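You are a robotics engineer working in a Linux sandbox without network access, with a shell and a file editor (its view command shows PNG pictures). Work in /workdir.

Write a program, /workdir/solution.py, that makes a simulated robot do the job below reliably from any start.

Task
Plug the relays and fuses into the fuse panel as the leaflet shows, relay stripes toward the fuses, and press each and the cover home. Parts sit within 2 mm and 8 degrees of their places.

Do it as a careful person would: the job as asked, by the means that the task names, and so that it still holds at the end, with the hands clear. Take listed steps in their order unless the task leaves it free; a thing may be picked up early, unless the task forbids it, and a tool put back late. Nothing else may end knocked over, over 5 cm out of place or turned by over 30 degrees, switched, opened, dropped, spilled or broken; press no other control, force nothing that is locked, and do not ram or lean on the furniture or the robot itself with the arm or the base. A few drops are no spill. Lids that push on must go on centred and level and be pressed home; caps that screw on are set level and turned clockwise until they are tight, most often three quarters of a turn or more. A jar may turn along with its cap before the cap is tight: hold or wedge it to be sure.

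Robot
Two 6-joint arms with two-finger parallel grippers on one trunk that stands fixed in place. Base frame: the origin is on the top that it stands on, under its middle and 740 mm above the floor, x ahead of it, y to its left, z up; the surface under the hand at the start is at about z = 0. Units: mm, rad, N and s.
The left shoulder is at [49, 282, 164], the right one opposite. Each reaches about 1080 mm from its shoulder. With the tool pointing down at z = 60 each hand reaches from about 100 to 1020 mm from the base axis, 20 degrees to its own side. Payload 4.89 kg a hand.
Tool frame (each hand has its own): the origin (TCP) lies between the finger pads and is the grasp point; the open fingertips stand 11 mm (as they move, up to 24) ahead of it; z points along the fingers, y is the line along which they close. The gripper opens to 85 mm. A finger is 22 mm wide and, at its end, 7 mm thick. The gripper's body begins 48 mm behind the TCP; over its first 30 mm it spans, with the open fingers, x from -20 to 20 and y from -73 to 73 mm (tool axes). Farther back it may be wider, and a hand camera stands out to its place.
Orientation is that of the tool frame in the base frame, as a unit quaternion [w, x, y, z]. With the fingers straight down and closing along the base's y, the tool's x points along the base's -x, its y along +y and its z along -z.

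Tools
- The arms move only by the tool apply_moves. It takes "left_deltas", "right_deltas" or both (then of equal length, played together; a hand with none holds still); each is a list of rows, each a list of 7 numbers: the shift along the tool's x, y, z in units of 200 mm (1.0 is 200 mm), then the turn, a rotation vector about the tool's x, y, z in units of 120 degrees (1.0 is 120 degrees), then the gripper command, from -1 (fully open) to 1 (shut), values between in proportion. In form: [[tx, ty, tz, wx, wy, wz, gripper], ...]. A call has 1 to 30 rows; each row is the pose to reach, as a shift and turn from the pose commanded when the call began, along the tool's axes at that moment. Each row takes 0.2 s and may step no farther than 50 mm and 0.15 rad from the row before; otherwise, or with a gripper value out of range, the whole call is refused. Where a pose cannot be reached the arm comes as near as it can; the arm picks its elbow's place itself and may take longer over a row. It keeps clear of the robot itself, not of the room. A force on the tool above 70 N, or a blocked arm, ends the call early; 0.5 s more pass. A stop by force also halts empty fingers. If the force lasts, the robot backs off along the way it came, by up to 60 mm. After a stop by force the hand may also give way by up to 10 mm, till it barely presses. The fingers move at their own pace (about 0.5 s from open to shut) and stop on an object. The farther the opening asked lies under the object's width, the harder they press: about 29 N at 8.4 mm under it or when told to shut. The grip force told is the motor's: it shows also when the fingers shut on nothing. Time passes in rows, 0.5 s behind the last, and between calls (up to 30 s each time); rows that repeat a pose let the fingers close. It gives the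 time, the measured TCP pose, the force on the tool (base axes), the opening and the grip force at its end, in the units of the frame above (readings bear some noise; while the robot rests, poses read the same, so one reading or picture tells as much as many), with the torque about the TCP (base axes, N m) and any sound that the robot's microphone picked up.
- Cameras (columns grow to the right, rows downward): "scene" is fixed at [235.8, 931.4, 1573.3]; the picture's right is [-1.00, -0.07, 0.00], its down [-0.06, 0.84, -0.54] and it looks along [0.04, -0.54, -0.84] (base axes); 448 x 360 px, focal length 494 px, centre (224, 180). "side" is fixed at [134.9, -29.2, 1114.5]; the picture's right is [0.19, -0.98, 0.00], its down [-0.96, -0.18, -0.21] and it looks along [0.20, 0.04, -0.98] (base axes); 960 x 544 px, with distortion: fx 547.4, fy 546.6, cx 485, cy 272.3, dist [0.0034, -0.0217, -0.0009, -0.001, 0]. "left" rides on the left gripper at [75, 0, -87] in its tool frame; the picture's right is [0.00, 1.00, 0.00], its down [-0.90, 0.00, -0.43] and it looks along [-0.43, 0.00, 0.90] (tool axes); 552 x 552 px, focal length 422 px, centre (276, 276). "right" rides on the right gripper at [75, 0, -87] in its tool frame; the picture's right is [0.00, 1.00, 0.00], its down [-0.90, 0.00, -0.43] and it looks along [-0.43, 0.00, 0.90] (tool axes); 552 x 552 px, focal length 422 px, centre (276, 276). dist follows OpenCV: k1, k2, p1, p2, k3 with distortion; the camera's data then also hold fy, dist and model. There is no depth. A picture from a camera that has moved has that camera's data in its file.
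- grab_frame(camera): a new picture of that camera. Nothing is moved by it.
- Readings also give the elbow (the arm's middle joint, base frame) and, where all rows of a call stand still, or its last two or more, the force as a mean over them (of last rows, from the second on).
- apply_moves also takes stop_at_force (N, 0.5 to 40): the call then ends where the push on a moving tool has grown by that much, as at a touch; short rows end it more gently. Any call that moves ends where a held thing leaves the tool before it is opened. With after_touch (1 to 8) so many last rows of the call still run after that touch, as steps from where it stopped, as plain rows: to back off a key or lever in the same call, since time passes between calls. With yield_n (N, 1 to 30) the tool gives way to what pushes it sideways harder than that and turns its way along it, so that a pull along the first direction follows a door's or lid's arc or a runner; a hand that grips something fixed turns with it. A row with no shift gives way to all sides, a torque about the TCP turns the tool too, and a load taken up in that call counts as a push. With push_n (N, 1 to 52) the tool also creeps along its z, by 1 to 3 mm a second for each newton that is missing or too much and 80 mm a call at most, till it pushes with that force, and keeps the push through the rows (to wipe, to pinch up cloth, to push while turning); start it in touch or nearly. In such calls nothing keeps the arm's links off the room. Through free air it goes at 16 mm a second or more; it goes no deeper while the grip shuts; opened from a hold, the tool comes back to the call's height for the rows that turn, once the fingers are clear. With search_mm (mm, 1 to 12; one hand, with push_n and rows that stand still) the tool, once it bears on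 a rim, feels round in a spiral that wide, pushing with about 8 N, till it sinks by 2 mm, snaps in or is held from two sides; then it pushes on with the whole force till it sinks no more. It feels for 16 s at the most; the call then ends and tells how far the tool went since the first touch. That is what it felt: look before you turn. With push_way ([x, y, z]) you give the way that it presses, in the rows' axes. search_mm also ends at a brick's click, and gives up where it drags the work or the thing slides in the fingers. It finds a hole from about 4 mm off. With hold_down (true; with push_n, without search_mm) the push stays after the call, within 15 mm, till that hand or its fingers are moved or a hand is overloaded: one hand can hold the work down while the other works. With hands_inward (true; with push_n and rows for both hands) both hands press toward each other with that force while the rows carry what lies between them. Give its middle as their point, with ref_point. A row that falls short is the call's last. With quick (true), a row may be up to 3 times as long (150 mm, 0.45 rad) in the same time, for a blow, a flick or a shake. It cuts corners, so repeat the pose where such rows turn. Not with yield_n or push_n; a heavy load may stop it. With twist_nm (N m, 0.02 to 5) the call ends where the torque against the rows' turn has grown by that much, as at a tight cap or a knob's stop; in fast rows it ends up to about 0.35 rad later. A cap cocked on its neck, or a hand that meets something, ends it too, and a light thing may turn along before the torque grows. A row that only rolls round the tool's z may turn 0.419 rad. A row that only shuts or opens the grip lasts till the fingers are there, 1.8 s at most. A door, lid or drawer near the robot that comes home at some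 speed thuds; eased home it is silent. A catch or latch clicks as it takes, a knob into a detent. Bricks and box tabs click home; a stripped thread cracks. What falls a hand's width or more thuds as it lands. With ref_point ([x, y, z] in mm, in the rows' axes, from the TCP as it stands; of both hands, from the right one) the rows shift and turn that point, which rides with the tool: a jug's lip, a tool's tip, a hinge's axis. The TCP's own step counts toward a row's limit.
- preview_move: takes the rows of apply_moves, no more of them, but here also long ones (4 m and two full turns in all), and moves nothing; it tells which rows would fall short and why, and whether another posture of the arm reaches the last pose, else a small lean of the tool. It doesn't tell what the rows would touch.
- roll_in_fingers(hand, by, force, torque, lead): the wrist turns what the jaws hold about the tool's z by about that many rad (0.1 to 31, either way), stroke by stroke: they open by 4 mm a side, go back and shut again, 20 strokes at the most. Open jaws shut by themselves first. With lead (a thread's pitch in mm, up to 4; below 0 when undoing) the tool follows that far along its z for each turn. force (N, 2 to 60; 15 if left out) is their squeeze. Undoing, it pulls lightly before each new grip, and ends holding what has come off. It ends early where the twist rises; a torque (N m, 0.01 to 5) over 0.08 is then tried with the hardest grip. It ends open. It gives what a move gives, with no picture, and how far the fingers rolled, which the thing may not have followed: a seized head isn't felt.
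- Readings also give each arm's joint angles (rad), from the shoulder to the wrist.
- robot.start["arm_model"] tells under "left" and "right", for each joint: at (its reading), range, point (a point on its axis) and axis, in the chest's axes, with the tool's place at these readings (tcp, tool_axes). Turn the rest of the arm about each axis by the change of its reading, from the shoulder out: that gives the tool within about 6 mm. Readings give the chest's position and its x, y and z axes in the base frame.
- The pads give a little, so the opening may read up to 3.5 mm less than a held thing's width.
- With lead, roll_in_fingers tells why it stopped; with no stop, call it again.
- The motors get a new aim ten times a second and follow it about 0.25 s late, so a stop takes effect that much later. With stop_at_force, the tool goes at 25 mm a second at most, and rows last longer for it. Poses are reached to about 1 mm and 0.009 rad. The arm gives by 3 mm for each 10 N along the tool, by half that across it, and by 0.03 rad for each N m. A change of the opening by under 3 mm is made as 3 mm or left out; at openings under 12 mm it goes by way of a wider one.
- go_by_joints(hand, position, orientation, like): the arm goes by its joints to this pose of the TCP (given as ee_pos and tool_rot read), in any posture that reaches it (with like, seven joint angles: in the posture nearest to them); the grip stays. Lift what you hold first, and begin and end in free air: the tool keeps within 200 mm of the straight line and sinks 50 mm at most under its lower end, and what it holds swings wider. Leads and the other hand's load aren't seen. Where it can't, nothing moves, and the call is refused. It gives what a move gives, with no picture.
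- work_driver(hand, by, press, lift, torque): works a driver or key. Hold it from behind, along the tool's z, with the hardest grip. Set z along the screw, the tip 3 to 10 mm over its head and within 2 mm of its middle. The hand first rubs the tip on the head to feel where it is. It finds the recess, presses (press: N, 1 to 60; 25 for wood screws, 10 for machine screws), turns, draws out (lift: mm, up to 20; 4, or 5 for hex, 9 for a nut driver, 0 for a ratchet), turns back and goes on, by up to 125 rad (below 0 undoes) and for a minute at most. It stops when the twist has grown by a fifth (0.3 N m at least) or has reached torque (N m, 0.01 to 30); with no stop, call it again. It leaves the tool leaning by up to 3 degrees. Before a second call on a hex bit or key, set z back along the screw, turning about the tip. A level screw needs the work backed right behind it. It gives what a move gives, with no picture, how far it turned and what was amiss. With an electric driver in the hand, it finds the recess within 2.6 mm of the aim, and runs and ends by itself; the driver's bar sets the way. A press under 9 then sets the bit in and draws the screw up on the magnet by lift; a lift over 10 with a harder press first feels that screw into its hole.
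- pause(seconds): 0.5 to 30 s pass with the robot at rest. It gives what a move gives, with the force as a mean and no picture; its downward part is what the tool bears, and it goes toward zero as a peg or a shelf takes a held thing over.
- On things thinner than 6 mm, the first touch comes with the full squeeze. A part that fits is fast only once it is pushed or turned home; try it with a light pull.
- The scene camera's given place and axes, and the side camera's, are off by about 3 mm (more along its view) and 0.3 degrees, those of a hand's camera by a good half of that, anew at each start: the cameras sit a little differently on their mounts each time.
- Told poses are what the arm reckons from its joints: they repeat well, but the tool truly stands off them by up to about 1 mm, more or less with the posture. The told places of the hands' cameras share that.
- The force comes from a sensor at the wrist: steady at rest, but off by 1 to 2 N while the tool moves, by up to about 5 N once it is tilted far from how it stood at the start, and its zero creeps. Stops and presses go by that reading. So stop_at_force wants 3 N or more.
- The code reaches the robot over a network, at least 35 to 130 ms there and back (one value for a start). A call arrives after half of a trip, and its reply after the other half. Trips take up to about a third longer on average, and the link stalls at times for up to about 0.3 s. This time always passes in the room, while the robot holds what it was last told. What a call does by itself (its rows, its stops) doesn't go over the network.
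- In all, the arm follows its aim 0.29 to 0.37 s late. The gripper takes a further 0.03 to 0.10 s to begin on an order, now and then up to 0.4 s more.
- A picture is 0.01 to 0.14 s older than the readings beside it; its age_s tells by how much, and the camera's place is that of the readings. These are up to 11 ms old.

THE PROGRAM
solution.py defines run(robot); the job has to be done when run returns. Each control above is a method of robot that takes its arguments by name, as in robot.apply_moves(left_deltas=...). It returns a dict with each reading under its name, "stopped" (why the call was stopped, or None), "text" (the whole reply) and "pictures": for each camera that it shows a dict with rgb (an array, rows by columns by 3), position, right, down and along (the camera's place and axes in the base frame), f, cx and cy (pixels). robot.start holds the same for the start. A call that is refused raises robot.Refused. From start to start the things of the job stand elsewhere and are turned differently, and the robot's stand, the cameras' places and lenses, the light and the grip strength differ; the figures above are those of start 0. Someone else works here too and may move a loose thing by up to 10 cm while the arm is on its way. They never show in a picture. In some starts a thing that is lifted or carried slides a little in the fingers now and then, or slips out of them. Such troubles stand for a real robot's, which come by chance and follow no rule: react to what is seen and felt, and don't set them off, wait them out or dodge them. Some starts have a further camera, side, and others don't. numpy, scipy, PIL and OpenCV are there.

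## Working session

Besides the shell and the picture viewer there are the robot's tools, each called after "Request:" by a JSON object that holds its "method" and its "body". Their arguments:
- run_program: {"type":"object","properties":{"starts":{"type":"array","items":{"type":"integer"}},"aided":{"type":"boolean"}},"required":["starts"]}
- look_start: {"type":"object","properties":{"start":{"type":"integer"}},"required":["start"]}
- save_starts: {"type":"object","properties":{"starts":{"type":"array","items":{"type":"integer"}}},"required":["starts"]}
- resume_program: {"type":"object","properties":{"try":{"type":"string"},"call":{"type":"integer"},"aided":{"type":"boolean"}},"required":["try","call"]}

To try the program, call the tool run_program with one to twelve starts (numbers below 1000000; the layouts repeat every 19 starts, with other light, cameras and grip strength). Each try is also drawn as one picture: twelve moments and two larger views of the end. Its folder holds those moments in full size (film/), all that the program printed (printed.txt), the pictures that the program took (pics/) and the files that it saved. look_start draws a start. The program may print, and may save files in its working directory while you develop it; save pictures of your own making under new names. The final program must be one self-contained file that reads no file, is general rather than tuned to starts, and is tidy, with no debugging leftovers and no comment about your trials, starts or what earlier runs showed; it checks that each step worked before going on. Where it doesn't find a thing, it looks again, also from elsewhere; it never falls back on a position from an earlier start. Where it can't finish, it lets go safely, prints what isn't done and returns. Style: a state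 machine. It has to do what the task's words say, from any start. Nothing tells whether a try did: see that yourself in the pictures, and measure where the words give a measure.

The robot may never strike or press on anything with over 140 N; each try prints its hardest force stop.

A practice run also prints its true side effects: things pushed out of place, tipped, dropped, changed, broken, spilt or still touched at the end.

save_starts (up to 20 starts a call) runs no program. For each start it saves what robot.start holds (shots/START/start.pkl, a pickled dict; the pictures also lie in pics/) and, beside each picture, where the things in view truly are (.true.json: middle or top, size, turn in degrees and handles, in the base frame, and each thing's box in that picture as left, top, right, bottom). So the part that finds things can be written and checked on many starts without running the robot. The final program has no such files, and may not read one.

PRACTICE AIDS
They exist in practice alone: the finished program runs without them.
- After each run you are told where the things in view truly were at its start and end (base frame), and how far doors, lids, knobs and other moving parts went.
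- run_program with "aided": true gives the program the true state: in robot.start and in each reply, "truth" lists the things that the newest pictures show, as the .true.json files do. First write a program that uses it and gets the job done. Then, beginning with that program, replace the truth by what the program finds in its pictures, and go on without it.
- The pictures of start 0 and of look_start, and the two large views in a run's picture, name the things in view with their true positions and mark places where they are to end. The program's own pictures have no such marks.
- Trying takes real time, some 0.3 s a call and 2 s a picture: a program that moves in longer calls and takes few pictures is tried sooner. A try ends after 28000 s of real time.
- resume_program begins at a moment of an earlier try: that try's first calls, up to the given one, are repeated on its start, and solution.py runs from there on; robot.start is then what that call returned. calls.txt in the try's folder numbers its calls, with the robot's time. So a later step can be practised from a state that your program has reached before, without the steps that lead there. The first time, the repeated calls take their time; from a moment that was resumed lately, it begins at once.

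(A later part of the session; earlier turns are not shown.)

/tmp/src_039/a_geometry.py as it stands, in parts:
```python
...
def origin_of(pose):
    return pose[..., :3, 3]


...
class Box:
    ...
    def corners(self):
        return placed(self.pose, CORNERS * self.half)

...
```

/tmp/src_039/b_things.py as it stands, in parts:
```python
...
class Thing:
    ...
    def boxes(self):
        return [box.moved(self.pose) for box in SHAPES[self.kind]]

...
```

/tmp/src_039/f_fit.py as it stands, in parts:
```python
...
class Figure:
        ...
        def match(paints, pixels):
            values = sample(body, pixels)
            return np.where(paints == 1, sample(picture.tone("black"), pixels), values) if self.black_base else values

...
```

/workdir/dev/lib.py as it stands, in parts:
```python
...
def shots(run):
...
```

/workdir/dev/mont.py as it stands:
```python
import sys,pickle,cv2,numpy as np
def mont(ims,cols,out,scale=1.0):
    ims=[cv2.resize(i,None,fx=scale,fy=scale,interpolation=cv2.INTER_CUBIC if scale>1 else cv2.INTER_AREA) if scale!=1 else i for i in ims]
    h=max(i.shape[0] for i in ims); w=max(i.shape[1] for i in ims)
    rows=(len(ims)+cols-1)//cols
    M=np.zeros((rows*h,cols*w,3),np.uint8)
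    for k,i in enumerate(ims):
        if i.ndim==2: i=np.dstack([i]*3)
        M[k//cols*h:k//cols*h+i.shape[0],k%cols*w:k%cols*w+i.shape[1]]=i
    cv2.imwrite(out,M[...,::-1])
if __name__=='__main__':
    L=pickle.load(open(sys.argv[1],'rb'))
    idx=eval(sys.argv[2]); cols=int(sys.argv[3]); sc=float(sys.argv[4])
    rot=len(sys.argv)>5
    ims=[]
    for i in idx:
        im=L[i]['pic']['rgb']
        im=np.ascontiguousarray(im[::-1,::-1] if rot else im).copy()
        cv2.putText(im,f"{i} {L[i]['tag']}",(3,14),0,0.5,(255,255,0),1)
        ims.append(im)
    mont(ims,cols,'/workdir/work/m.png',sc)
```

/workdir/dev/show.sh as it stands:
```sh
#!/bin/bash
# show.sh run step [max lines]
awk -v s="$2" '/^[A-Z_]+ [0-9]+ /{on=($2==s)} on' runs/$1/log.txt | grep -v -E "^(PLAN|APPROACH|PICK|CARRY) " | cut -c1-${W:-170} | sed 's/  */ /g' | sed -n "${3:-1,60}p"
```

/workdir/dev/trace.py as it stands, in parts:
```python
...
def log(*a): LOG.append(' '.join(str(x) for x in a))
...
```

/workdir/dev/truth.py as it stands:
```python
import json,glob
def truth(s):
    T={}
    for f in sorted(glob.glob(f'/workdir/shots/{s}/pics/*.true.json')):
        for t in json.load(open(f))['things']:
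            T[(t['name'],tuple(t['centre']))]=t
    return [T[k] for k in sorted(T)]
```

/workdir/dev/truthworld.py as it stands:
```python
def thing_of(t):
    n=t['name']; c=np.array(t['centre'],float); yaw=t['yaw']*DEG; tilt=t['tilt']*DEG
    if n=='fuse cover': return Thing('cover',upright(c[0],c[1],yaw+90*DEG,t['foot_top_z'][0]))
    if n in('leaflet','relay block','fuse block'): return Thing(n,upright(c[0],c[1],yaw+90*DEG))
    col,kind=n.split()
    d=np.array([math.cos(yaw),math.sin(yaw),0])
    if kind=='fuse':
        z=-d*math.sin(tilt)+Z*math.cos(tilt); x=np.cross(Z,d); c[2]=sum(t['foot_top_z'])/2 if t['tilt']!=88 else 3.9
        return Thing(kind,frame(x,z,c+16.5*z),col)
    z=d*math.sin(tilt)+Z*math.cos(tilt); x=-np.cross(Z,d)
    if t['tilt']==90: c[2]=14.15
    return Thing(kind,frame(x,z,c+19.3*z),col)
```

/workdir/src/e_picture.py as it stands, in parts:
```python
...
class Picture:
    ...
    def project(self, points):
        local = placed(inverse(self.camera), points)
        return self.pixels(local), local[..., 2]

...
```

```bash
cd /workdir; W=200 dev/show.sh 041_start245 13 1,90
```

```text
CHECK_PARTS 13 #1544 t3125 r2179
 #1548 l [404.1 35.8 77.2] F [-1.3 0.2 1.9] gap 0.0 28 stop 
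 #1553 l [404.7 -60.5 77.3] F [-1.1 0.7 1.5] gap 0.0 28 stop 
 #1558 l [404.3 -12.6 77.4] F [-1.4 0.6 2.3] gap 0.0 28 stop 
 #1563 l [ 404.6 -156.7 77.3] F [-1.1 0.4 1.9] gap 0.0 28 stop 
 #1568 l [ 404.9 -108.7 77.3] F [-1.1 0.2 2.6] gap 0.0 28 stop 
 #1573 l [340.9 7. 71.7] F [-0.8 0.8 3.6] gap 0.0 28 stop 
 #1578 l [ 339.8 -128.7 71.9] F [-1.4 1. 2.3] gap 0.0 28 stop 
 #1583 l [340.3 33.1 71.5] F [-1.5 0.3 2.6] gap 0.0 28 stop 
 #1588 l [340.5 -47.6 71.8] F [-1.6 0.1 2.4] gap 0.0 28 stop 
 #1593 l [340.6 -74.7 72. ] F [-1.2 0.3 2.1] gap 0.0 28 stop 
 #1598 l [ 341. -155.4 72. ] F [-0.7 1.3 2.5] gap 0.0 28 stop 
 #1603 l [340.2 -20.3 71.8] F [-1.3 1. 2.6] gap 0.0 28 stop 
 #1608 l [ 341.2 -101.5 71.9] F [-1. 1.7 3. ] gap 0.0 28 stop 
NOTE_PANEL 13 #1609 t3238 r2219
LOCATE 13 ('cover', '') #1625 t3268 r2230
 examine pic 294 [482. 0.3 14. ] z [ 0. 0. 10.] ev 0.73 False
 examine pic 295 [481.9 0.2 14. ] z [ 0. 0. 10.] ev 0.68 True
 move right plug lean 30 open 58.0 w 42.0 merit 2.01 to [340. -59.9 26. ]
 refit pic 296 [-1.9 4.3 -0. ] 0.1deg ev 0.65
PLUG_IN 13 #1644 t3312 r2250
 #1646 r [339.6 -52.4 55. ] F [0.3 0. 1.1] gap 42.2 8 stop off [-0.3 0.6 3.2]
 #1647 r [339.7 -52.4 54.8] F [ 0.1 -0.8 1.5] gap 42.2 8 stop off [-0.2 0.5 3. ]
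 #1648 r [339.9 -52.1 54.7] F [ 0.3 -0.8 1.3] gap 42.2 13 stop off [-0.1 1. 2.9]
PRESS 13 #1650 t3324 r2254
 #1654 r [340.4 -58.6 80.6] F [ 0.3 -0.9 3.4] gap 0.0 28 stop 
 #1656 r [340.3 -58.8 80.8] F [-0.4 -1.5 3.9] gap 0.0 40 stop 
 push_home FAILED
 move right plug lean 0 open 58.0 w 42.0 merit 2.00 to [340. -59.9 26. ]
PLUG_IN 13 #1668 t3352 r2265
 #1670 r [340.2 -58.3 53.4] F [ 0.3 -1. 1.3] gap 42.2 8 stop off [0.3 1. 2.9]
 #1671 r [340.1 -58.3 53.3] F [ 0.7 -1. 0. ] gap 42.2 8 stop off [0.1 1. 2.8]
 #1672 r [340.2 -58.3 53.1] F [ 0.1 -0.6 1.1] gap 42.2 13 stop off [0.1 1. 2.6]
PRESS 13 #1674 t3364 r2270
 #1678 r [340.2 -59. 80.9] F [ 0.8 -1.2 0.4] gap 0.0 28 stop 
 #1680 r [340.2 -59.2 80.7] F [ 0.6 -0.4 2.9] gap 0.0 40 stop 
 push_home FAILED
 move right plug lean 0 open 58.0 w 42.0 merit 2.00 to [340. -59.9 26. ]
PLUG_IN 13 #1692 t3391 r2281
 #1694 r [340. -58.6 53.6] F [-0.1 0.1 4.1] gap 42.2 8 stop off [-0. 1.5 2.8]
 #1695 r [339.9 -58.6 53.6] F [ 0.9 -0.6 0.8] gap 42.2 8 stop off [-0.1 1.4 2.8]
 #1696 r [340.1 -58.3 53.5] F [ 0.3 -0.5 1.7] gap 42.2 13 stop off [0.1 1.8 2.7]
PRESS 13 #1698 t3403 r2285
 #1702 r [339.8 -58.2 80.6] F [-1.2 -1.9 6.4] gap 0.0 28 stop 
 #1704 r [340. -58.6 80.8] F [ 0.4 -1.2 4.3] gap 0.0 40 stop 
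 push_home FAILED
 move right plug lean 0 open 58.0 w 42.0 merit 2.00 to [340. -59.9 26. ]
PLUG_IN 13 #1716 t3430 r2296
 #1718 r [340. -58.4 53.3] F [ 0.9 -0.7 -0.2] gap 42.2 8 stop off [0. 1.7 3.1]
 #1719 r [339.9 -58.3 53.2] F [ 0.8 -0.6 0.3] gap 42.2 8 stop off [-0.1 1.8 3. ]
 #1720 r [339.8 -58.3 53.1] F [ 0.8 -0.7 0.2] gap 42.2 13 stop off [-0.3 1.8 2.9]
PRESS 13 #1722 t3441 r2301
 #1726 r [340.4 -57.7 80.8] F [1. 0. 1.8] gap 0.0 28 stop 
 #1728 r [340. -58.2 80.8] F [ 0.5 -0.2 2.2] gap 0.0 40 stop 
 push_home FAILED
 move right plug lean 0 open 58.0 w 42.0 merit 2.00 to [340. -59.9 26. ]
PLUG_IN 13 #1740 t3469 r2313
 #1742 r [340.3 -58. 61.7] F [ 0.9 -0.7 1.1] gap 42.2 8 stop off [ 0.4 2.1 11.5]
 #1745 r [339.6 -59.4 61.7] F [ 0.3 -0.7 1.5] gap 42.2 8 stop off [-0.4 0.4 11.5]
 #1748 r [340.4 -57. 61.5] F [ 0.6 -1.1 1.2] gap 42.2 8 stop off [ 0.3 2.8 11.3]
 #1751 r [338.7 -58.5 61.4] F [ 0.8 -0.6 -0.3] gap 42.2 8 stop off [-1.2 1.3 11.2]
 #1754 r [340.6 -58. 61.2] F [ 0.5 -0.6 -0.2] gap 42.2 8 stop off [ 0.7 1.8 11. ]
 #1757 r [339. -60. 61.4] F [ 1. -0.8 0.5] gap 42.2 8 stop off [-0.9 -0.2 11.2]
 #1760 r [338.4 -57.4 61.3] F [ 0.1 -1.3 0.7] gap 42.2 8 stop off [-1.5 2.4 11.1]
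 #1763 r [341.1 -59.1 61.3] F [ 0.8 -0.5 0.7] gap 42.2 8 stop off [ 1. 0.7 11.1]
 #1766 r [341.8 -56.8 61.2] F [ 0.1 -0.3 2. ] gap 42.2 8 stop off [ 1.8 3. 11. ]
 #1768 r [339.1 -59.8 64.9] F [ 1.2 0.4 -0.3] gap 42.2 6 stop off [-0.8 0. 14.7]
 #1769 r [339.2 -59.9 61.3] F [ 0.8 -0.7 -0.2] gap 42.2 8 stop off [-0.7 -0.1 11.1]
 #1772 r [339.9 -55.6 61.5] F [ 0.8 -1.6 -0.1] gap 42.2 8 stop off [-0. 4.3 11.3]
 #1775 r [337.5 -57.7 61.1] F [ 0.7 -1.1 -0.2] gap 42.2 8 stop off [-2.5 2.2 10.9]
 #1778 r [342.2 -58.2 61.2] F [-0.5 -1. 1.2] gap 42.2 8 stop off [ 2.2 1.6 11. ]
 #1780 r [340.3 -59.8 65.6] F [ 0.4 1.3 -1.3] gap 42.2 6 stop off [ 0.2 0.1 15.4]
 #1781 r [340.1 -59.5 61.4] F [ 0.5 -1.3 0.9] gap 42.2 8 stop off [ 0.1 0.3 11.2]
 #1784 r [338.6 -55.8 61. ] F [ 0.4 -0.6 0.6] gap 42.2 8 stop off [-1.4 4. 10.8]
 #1787 r [341.7 -59.9 61.1] F [0.3 2.6 0.8] gap 42.2 8 stop off [ 1.7 -0.1 10.9]
 #1790 r [340.7 -56.4 61. ] F [ 0.2 -1.5 0.2] gap 42.2 8 stop off [ 0.7 3.4 10.8]
 #1793 r [337.7 -59.7 61. ] F [ 0.9 -0.6 -0.2] gap 42.2 8 stop off [-2.3 0. 10.8]
 #1796 r [337.2 -56.9 60.9] F [-0.5 0. 3.3] gap 42.2 8 stop off [-2.8 2.9 10.7]
 #1799 r [342.1 -59.8 61. ] F [-1.2 -1.2 4. ] gap 42.2 8 stop off [ 2.1 -0. 10.8]
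 #1802 r [342.4 -56.9 61. ] F [-1.8 0.4 3.6] gap 42.2 8 stop off [ 2.4 2.9 10.8]
 #1805 r [337.4 -59.8 61. ] F [ 0.3 0.5 -0.5] gap 42.2 8 stop off [-2.7 0.1 10.8]
 #1808 r [337.7 -56.6 60.9] F [ 0.2 -0.2 0.8] gap 42.2 8 stop off [-2.4 3.2 10.7]
SET_DOWN 13 #1811 t3573 r2360
 #1813 r [340.1 -59.5 60.8] F [ 0.7 -0.6 0.9] gap 42.2 4 stop 
LOCATE 13 ('cover', '') #1815 t3579 r2362
 examine pic 301 [340.6 -45.2 40. ] z [ 0. 0. 10.] ev 0.40 False
 examine pic 302 [340.7 -45.7 40. ] z [ 0. 0. 10.] ev 0.37 True
SURVEY 13 #1821 t3588 r2368
 stock 18 [('fuse block', 370, -334), ('relay block', 356, 252), ('cover', -8, 352)]
SEARCH_PANEL 13 #1865 t3652 r2395
```

```bash
cd /workdir; grep -n -v -E "stop *(off|$)| stop " runs/041_start243/log.txt | grep -i -E "force|blocked|70" | grep -E "^[0-9]+: +#" | cut -c1-260 | grep -i -E "above|exceed|force" | head
```

```text
579:      #1763 l [289.7 -12.   81.2] F [-1.9  0.7 -1.2] gap 0.0 28 stopped in row 8 (left hand): the force on the tool passed its limit at 70 N (the readings are from after the stop); the commanded pose is now the mea 
```

```bash
cd /workdir; cat > work/c245.py <<'EOF'
exec(open('/workdir/dev/lib.py').read())
S,pic=shots('041_start245')
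for i in range(286,306):
    s=S[i]; print(i,s['state'],s['cam'],[(t['centre'],t['yaw'],t['tilt']) for t in s['truth'] or [] if 'cover' in t['name']], s['part'] and origin_of(s['part'][1]))
ims=[]
for i in (294,295,296,301):
    p=pic(i); im=cv2.imdecode(S[i]['pic']['jpg'],1).copy()
    t=[thing_of(t) for t in S[i]['truth'] if 'cover' in t['name']][0]
    uv,_=p.project(t.boxes()[0].corners())
    for u in uv: cv2.circle(im,np.int32(u),2,(255,0,0),-1)
    ims.append(im)
cv2.imwrite('work/m.png',np.vstack([np.hstack(ims[:2]),np.hstack(ims[2:])])[...,::-1])
EOF
python3 work/c245.py; sed -n 572,584p runs/041_start243/log.txt | cut -c1-330
```

```text
286 APPROACH left [([482.0, -1.0, 14.0], 103.0, 0)] [239.66 -16.56   4.58]
287 PICK left [([482.0, -1.0, 14.0], 103.0, 0)] [240.18 -16.98   4.58]
288 CARRY left [([482.0, -1.0, 14.0], 103.0, 0)] [240.18 -16.98   4.58]
289 PRESS left [([482.0, -1.0, 14.0], 103.0, 0)] [ 341.38 -101.46   53.62]
290 NOTE_PANEL left [([482.0, -1.0, 14.0], 103.0, 0)] None
291 NOTE_PANEL left [([482.0, -1.0, 14.0], 103.0, 0)] None
292 NOTE_PANEL left [([482.0, -1.0, 14.0], 103.0, 0)] None
293 NOTE_PANEL right [([482.0, -1.0, 14.0], 103.0, 0)] None
294 LOCATE right [([482.0, -1.0, 14.0], 103.0, 0)] [483.58  -1.45   0.  ]
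295 LOCATE right [([482.0, -1.0, 14.0], 103.0, 0)] [483.58  -1.45   0.  ]
296 APPROACH right [([482.0, -1.0, 14.0], 103.0, 0)] [481.93   0.24   0.  ]
297 APPROACH right [([341.0, -57.0, 43.0], -90.0, 1)] [339.99 -59.91  28.87]
298 APPROACH right [([341.0, -56.0, 43.0], -90.0, 1)] [339.99 -59.91  28.57]
299 APPROACH right [([340.0, -54.0, 43.0], -90.0, 1)] [339.99 -59.91  28.67]
300 APPROACH right [([340.0, -52.0, 43.0], -90.0, 1)] [339.99 -59.91  28.87]
301 LOCATE right [([341.0, -52.0, 40.0], -90.0, 0)] [339.99 -59.91  28.87]
302 LOCATE right [([341.0, -52.0, 40.0], -90.0, 0)] [339.99 -59.91  28.87]
303 SURVEY right [([341.0, -52.0, 40.0], -90.0, 0)] [339.99 -59.91  28.87]
304 SURVEY right [([341.0, -52.0, 40.0], -90.0, 0)] [339.99 -59.91  28.87]
305 SURVEY right [([341.0, -52.0, 40.0], -90.0, 0)] [339.99 -59.91  28.87]
PICK 13  #1746 t4273 r2792
CARRY 13  #1750 t4281 r2795
PLUG_IN 13  #1753 t4293 r2801
      #1755 l [290.1 -11.   55.6] F [-2.4  1.6 -1.2] gap 42.0 8 stop off [0.3 0.6 2.6]
      #1756 l [290.2 -11.2  55.5] F [-2.   0.3 -0.5] gap 42.0 8 stop off [0.4 0.4 2.5]
      #1757 l [290.2 -11.3  55.3] F [-1.6  1.7 -0.2] gap 42.0 13 stop off [0.4 0.3 2.3]
PRESS 13  #1759 t4306 r2807
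      #1763 l [289.7 -12.   81.2] F [-1.9  0.7 -1.2] gap 0.0 28 stopped in row 8 (left hand): the force on the tool passed its limit at 70 N (the readings are from after the stop); the commanded pose is now the mea 
      #1765 l [290.  -12.2  81.3] F [-2.3  1.7  1.2] gap 0.0 40 stop 
    push_home FAILED
PLAN 13  #1767 t4320 r2813
    move left plug lean 0 open 58.0 w 42.0 merit 2.05 to [289.7 -11.8  26. ]
APPROACH 13  #1767 t4320 r2814
```

View /workdir/work/m.png

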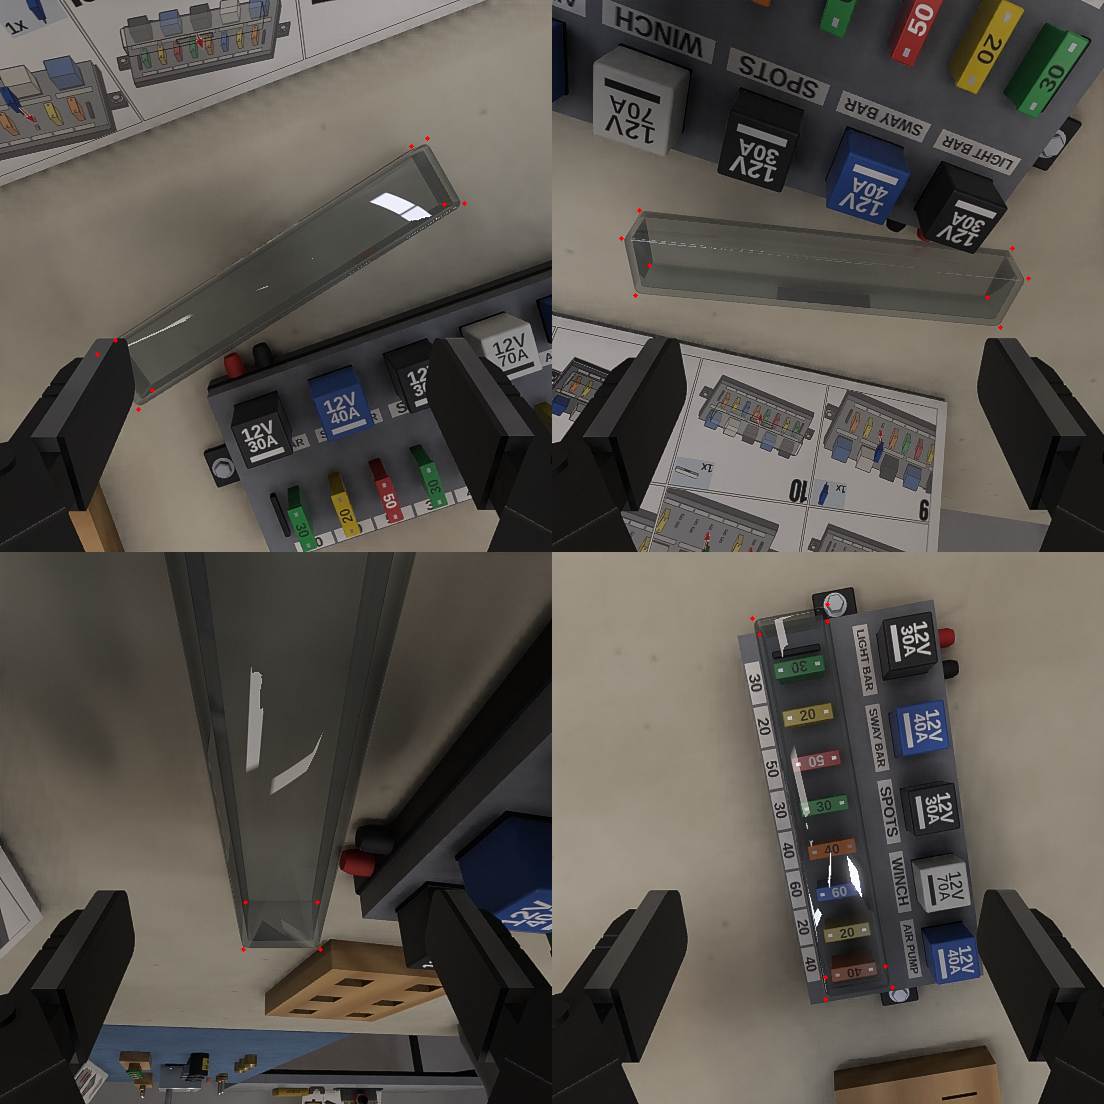

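```bash
cd /workdir; cat > work/cstat.py <<'EOF'
exec(open('/workdir/dev/lib.py').read())
import re,os
for d in sorted(glob.glob('runs/0[2-4]*')):
    if not os.path.exists(d+'/log.txt'): continue
    L=open(d+'/log.txt').read().split('\n'); out=[]; st=''; last=''
    on=False
    for l in L:
        m=re.match(r'^([A-Z_]+) (\d+) ',l)
        if m:
            if st=='PLUG_IN' and on: out.append(last)
            st=m.group(1); on=m.group(2)=='13'
            if st=='CHECK_PARTS': on=False
        elif on and 'off [' in l: last=re.sub(' +',' ',l[l.index('off [')+4:l.rindex(']')+1])
        elif on and 'FAILED' in l: out.append('FAIL')
        elif on and 'refit' in l: out.append('refit'+re.sub(' +',' ',l[l.index('['):l.index(']')+1]))
    if out: print(d[5:],' '.join(out)[:230])
EOF
python3 work/cstat.py
```

```text
021_start201 [0.9 1.8 1.6]
021_start202 refit[-0.1 -0.5 0. ] [-0.4 0.8 1.6]
021_start204 [-0.3 -0.5 1.2]
021_start205 refit[-0.5 -3. 0. ] refit[-0.3 1.8 0. ] [0.3 0.3 1.6]
021_start207 refit[ 0.8 -0.9 0. ] [0.7 0.2 1.6]
022_start208 [-0.4 1.1 1.3]
022_start209 [ 0.9 -1.3 1.3]
022_start214 [ 0. -0.8 1.7]
022_start216 refit[-0.4 0.1 -0. ] [ 1.2 -0.1 1.4]
024_start206 [0.5 0.1 1.4]
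024_start211 [0.8 0.9 1.3]
024_start212 [1. 1.3 1.3]
024_start213 [0.9 0.7 1.3]
024_start215 [-0. -0.7 1.3]
024_start217 [-0. 0.4 1.4]
025_start218 refit[ 0.1 -2.3 0. ] [-1. -1.4 1.1]
025_start219 refit[-0. -2.4 0. ] [-0.6 -0.9 1.1]
025_start220 refit[0.7 0.4 0. ] refit[ 0.2 -2.2 0. ] [ 1.2 -0.7 1.4]
025_start221 FAIL refit[ 1.2 -1.3 0. ] [1. 0.6 1.2]
025_start222 refit[-0.7 2.3 0. ] [-0.2 -0.6 1.3]
025_start223 [1.4 0.6 1.5]
026_start219 FAIL
027_start219 refit[ 0. -2.7 -0. ] FAIL refit[ 5.2 -0.3 0. ] refit[-0.1 -0.4 0. ]
028_start222 refit[ 2.4 -1.3 0. ] FAIL refit[-0.5 1.1 0. ] refit[1.5 1.8 0. ] FAIL refit[ 1.3 -0.3 -0. ] FAIL refit[-0.5 1.2 0. ] refit[0.5 1. 0. ] FAIL refit[-0.2 0. 0. ] refit[1.3 0.8 0. ] FAIL refit[2.6 1.6 0. ] refit[1.6 2.9 0. ] refit[1.5
029_start222 refit[ 2.3 -0.9 0. ] FAIL refit[ 2.3 -2.8 0. ] refit[0.1 1.8 0. ] refit[-0.1 2.7 0. ]
030_start222 refit[1.1 1.6 0. ] FAIL refit[ 1. -0.7 -0. ] refit[-0.1 3.3 0. ] refit[1.4 2.1 0. ] FAIL refit[-0.4 -0.3 0. ] refit[-2.1 -1.2 0. ] refit[-1. 1. 0.] refit[-2.2 -1.2 0. ]
031_start222 refit[1.4 1.9 0. ] FAIL refit[-2.9 -0.1 0. ] refit[0.5 0. 0. ] FAIL
032_start222 refit[1.9 0.9 0. ] FAIL refit[1. 0.5 0. ] FAIL refit[1.9 2.6 0. ]
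033_start222 refit[-0.4 -1.4 0. ] refit[0.7 0.4 0. ] refit[-2.1 -1.5 0. ] refit[-1.8 -0.6 0. ] [-2.8 0.8 9. ] [-2.6 1. 9.4] FAIL refit[ 3.3 -0. 0. ] FAIL refit[0. 0.6 0. ] FAIL refit[ 1.6 1.8 -0. ] refit[1. 1.7 0. ] [ 0. -1.1 1.2]
034_start222 refit[ 1. -1. 0.] refit[1.5 0.3 0. ] refit[ 3.5 -5.1 0. ] refit[0.5 0.9 0. ] FAIL refit[-0.6 3.3 0. ] refit[ 0.4 -0. 0. ] refit[-0.2 0.2 0. ] refit[-0.5 -1. 0. ] refit[-0.5 -3.8 0. ] refit[-0.6 -3. 0. ] refit[-0. -0.6 0. ] refit[1
035_start222 refit[-0.6 0.5 0. ] refit[0.1 1.4 0. ] [-0.4 -0.4 0.9]
036_start222 refit[-0.6 -0.2 0. ] FAIL refit[1.4 1.4 0. ] FAIL FAIL refit[ 1.2 -1.2 0. ] FAIL FAIL refit[ 1.8 -1.3 0. ] FAIL FAIL refit[-1.1 2. 0. ] refit[-0.4 -1.1 -0. ] [ 0.3 -0.9 1.8]
037_start224 refit[ 0.7 -3.4 0. ] refit[-0. -2.1 0. ] refit[ 0.6 -3.6 0. ] [0. 0.7 1.4]
037_start225 [0.2 0.9 1.3]
037_start226 refit[-0.4 -2.7 0. ] [ 0.6 -0. 1.4]
037_start227 [0.5 1.1 1.3]
037_start228 refit[0.2 1.1 0. ] [-0.4 0.8 1.3]
037_start229 refit[0.9 0. 0. ] [-3.2 2.3 9.1] refit[-0.3 -0.7 0. ] [-3.5 1.6 11.5] [-0.2 0.3 1.3]
038_start230 FAIL refit[-1.6 0.6 0. ] [ 0.7 0.5 -1. ]
038_start231 FAIL refit[-1.4 1.2 0. ] FAIL refit[-1.6 -4. 0. ] FAIL refit[-2.2 0.4 0. ] FAIL refit[-0.9 -0.5 0. ] FAIL FAIL FAIL FAIL FAIL FAIL refit[-1.7 0.9 0. ] FAIL [-0.2 -2. 0.5]
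038_start233 [0.6 0.5 1.2]
041_start243 refit[0.5 4.2 0. ] refit[ 0.3 -0.7 0. ] [0.4 0.3 2.3] FAIL refit[ 0.1 -1.6 0. ] refit[-0.4 -1.3 0. ] [-0.5 -1. 1.6]
041_start244 [0.2 0.9 1.1]
041_start245 refit[-1.9 4.3 -0. ] [-0.1 1. 2.9] FAIL [0.1 1. 2.6] FAIL [0.1 1.8 2.7] FAIL [-0.3 1.8 2.9] FAIL [-2.4 3.2 10.7] refit[-1.3 -1.3 0. ] refit[-1.3 1.5 0. ] refit[-1.1 1.3 0. ] refit[-1.7 2.7 0. ] refit[-1.6 0.2 0. ] refit[-1.7 3.3 0
041_start246 refit[0.3 0.8 0. ] [0.4 1.1 1.7]
041_start247 [1.3 0.7 1.2]
```

```bash
cd /workdir; W=190 dev/show.sh 041_start245 13 90,170; grep -h "heard" runs/04*/log.txt runs/037*/log.txt | sed 's/.*heard/heard/' | cut -c1-60 | sed 's/[0-9.]\+/N/g' | sort | uniq -c | sort -rn | head
```

```text
SEARCH_PANEL 13 #1865 t3652 r2395
 fallen cover pics 317 320 (array([342.5, -53. , 39. ]), array([ 0., -0., 10.]), 90) [([341.0, -52.0, 40.0], -90.0, 0)]
 move right drag lean 0 open 0.0 w 42.0 merit 0.00 to [339. -33.3 25. ]
 refit pic 321 [-1.3 -1.3 0. ] 0.2deg ev 0.34
DRAG 13 #1886 t3728 r2519
 #1888 r [342. -53.4 78. ] F [ 0. -1.1 0.5] gap 0.0 3.5 stop 
 #1889 r [339.7 -40.6 77.8] F [ 0.2 -0.6 0.8] gap 0.0 15 stop 
LOCATE 13 ('cover', '') #1890 t3736 r2521
 examine pic 322 [ 367.2 -149.2 47. ] z [-10. -3. 0.] ev 0.25 False
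 examine pic 323 [338.2 53.6 47. ] z [10. -0. 0.] ev 0.28 False
 examine pic 324 [339.9 -89.3 40. ] z [ 0. 0. 10.] ev 0.25 False
 examine pic 325 [342.1 -48.6 40. ] z [ 0. 0. 10.] ev 0.30 True
SURVEY 13 #1903 t3760 r2537
 stock 18 [('relay block', 356, 251), ('fuse block', 371, -335), ('cover', -4, -331)]
SEARCH_PANEL 13 #1948 t3824 r2566
 fallen cover pics 340 343 (array([343.6, -48.3, 39.2]), array([-0., 0., 10.]), 90) [([342.0, -48.0, 40.0], -90.0, 0)]
 move right drag lean 0 open 0.0 w 42.0 merit 0.00 to [340.2 -68.1 25.2]
 refit pic 344 [-1.3 1.5 0. ] 0.1deg ev 0.36
DRAG 13 #1970 t3904 r2649
 #1972 r [343.3 -47.4 77.9] F [ 0.8 -1.1 0.6] gap 0.0 3.5 stop 
 #1973 r [340.2 -67.8 77.9] F [0. 0.2 3.8] gap 0.0 15 
LOCATE 13 ('cover', '') #1974 t3912 r2652
 examine pic 345 [ 370.2 -164.8 47. ] z [9. 4. 0.] ev 0.29 False
 examine pic 346 [337.8 -3.6 47.6] z [-10. 0. -1.] ev 0.31 False
 examine pic 347 [341.5 -53.9 47. ] z [-10. -0. 0.] ev 0.23 True
SURVEY 13 #1983 t3927 r2661
 stock 18 [('relay block', 357, 251), ('fuse block', 370, -335), ('cover', 25, 353)]
SEARCH_PANEL 13 #2028 t3990 r2690
 fallen cover pics 362 365 (array([344.1, -48.9, 38.8]), array([-0., 0., 10.]), 90) [([342.0, -51.0, 40.0], -90.0, 0)]
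 move right drag lean 0 open 0.0 w 42.0 merit 0.00 to [340.6 -29.3 24.8]
 refit pic 366 [-1.1 1.3 0. ] 0.1deg ev 0.34
DRAG 13 #2051 t4072 r2752
 #2053 r [343.9 -49. 77.8] F [ 0.5 -0.6 1. ] gap 0.0 3.5 stop 
 #2054 r [342.7 -42.1 77.8] F [ 0.2 -0.3 1. ] gap 0.0 15 stop 
LOCATE 13 ('cover', '') #2055 t4079 r2755
 examine pic 367 [ 345.5 -112.4 47. ] z [-10. -1. 0.] ev 0.31 True
 examine pic 368 [338.6 -46.3 47. ] z [10. 0. 0.] ev 0.29 True
SURVEY 13 #2063 t4092 r2763
 stock 18 [('relay block', 357, 251), ('fuse block', 371, -334), ('cover', 8, 343)]
SEARCH_PANEL 13 #2108 t4156 r2791
 fallen cover pics 383 386 (array([344.9, -49.9, 38.8]), array([-0., 0., 10.]), 90) [([343.0, -50.0, 40.0], -90.0, 0)]
 move right drag lean 0 open 0.0 w 42.0 merit 0.00 to [341.4 -69.6 24.8]
 refit pic 387 [-1.7 2.7 0. ] 0.3deg ev 0.36
DRAG 13 #2132 t4238 r2844
 #2134 r [344.7 -49.3 77.9] F [ 0.8 -0.2 0.6] gap 0.0 3.5 stop 
 #2135 r [341.4 -69.9 77.8] F [1.4 2.4 3.8] gap 0.0 15 
LOCATE 13 ('cover', '') #2136 t4246 r2847
 examine pic 388 [ 369.1 -168. 47. ] z [-9. -3. 0.] ev 0.29 False
 examine pic 389 [337.4 26.1 47. ] z [-10. -0. 0.] ev 0.22 True
SURVEY 13 #2142 t4255 r2854
 stock 18 [('relay block', 357, 251), ('fuse block', 371, -334), ('cover', -8, 364)]
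SEARCH_PANEL 13 #2186 t4314 r2890
 fallen cover pics 404 407 (array([345. , -52.9, 39.2]), array([-0., 0., 10.]), 90) [([343.0, -52.0, 40.0], -90.0, 0)]
 move right drag lean 0 open 0.0 w 42.0 merit 0.00 to [341.5 -72.6 25.2]
 refit pic 408 [-1.6 0.2 0. ] 0.2deg ev 0.32
DRAG 13 #2207 t4392 r2956
 #2209 r [344.8 -53. 77.8] F [ 1.1 -0.2 0.9] gap 0.0 3.5 stop 
 #2210 r [341.8 -71.6 77.9] F [0.7 3.7 5.2] gap 0.0 15 
LOCATE 13 ('cover', '') #2211 t4400 r2959
 examine pic 409 [ 368. -169. 47.] z [-10. -3. 0.] ev 0.28 False
 examine pic 410 [342.8 19. 40. ] z [ 0. 0. 10.] ev 0.23 False
 examine pic 411 [343.3 -42.3 40. ] z [ 0. 0. 10.] ev 0.30 True
SURVEY 13 #2220 t4413 r2970
 stock 18 [('relay block', 357, 252), ('fuse block', 371, -334), ('cover', 73, -345)]
SEARCH_PANEL 13 #2265 t4480 r3000
 fallen cover pics 426 429 (array([344.9, -52.8, 39.7]), array([-0., 0., 10.]), 90) [([343.0, -52.0, 40.0], -90.0, 0)]
 move right drag lean 0 open 0.0 w 42.0 merit 0.00 to [341.4 -72.5 25.7]
 refit pic 430 [-1.7 3.3 0. ] 0.0deg ev 0.34
DRAG 13 #2288 t4561 r3065
 #2290 r [345.2 -52.3 77.8] F [ 1.1 -0.5 0.6] gap 0.0 3.5 stop 
 #2291 r [342.1 -71.6 78. ] F [0.3 4. 5.8] gap 0.0 15 
LOCATE 13 ('cover', '') #2292 t4569 r3068
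 examine pic 431 [ 369.8 -169.2 47. ] z [-9. -3. 0.] ev 0.29 False
 examine pic 432 [343.3 11.1 40. ] z [ 0. 0. 10.] ev 0.27 False
 examine pic 433 [ 354.1 -127.8 47. ] z [10. 2. 0.] ev 0.19 True
SURVEY 13 #2301 t4582 r3079
FINISH 13 #2301 t4582 r3079
    215 heard: snap
      1 heard: thud
```

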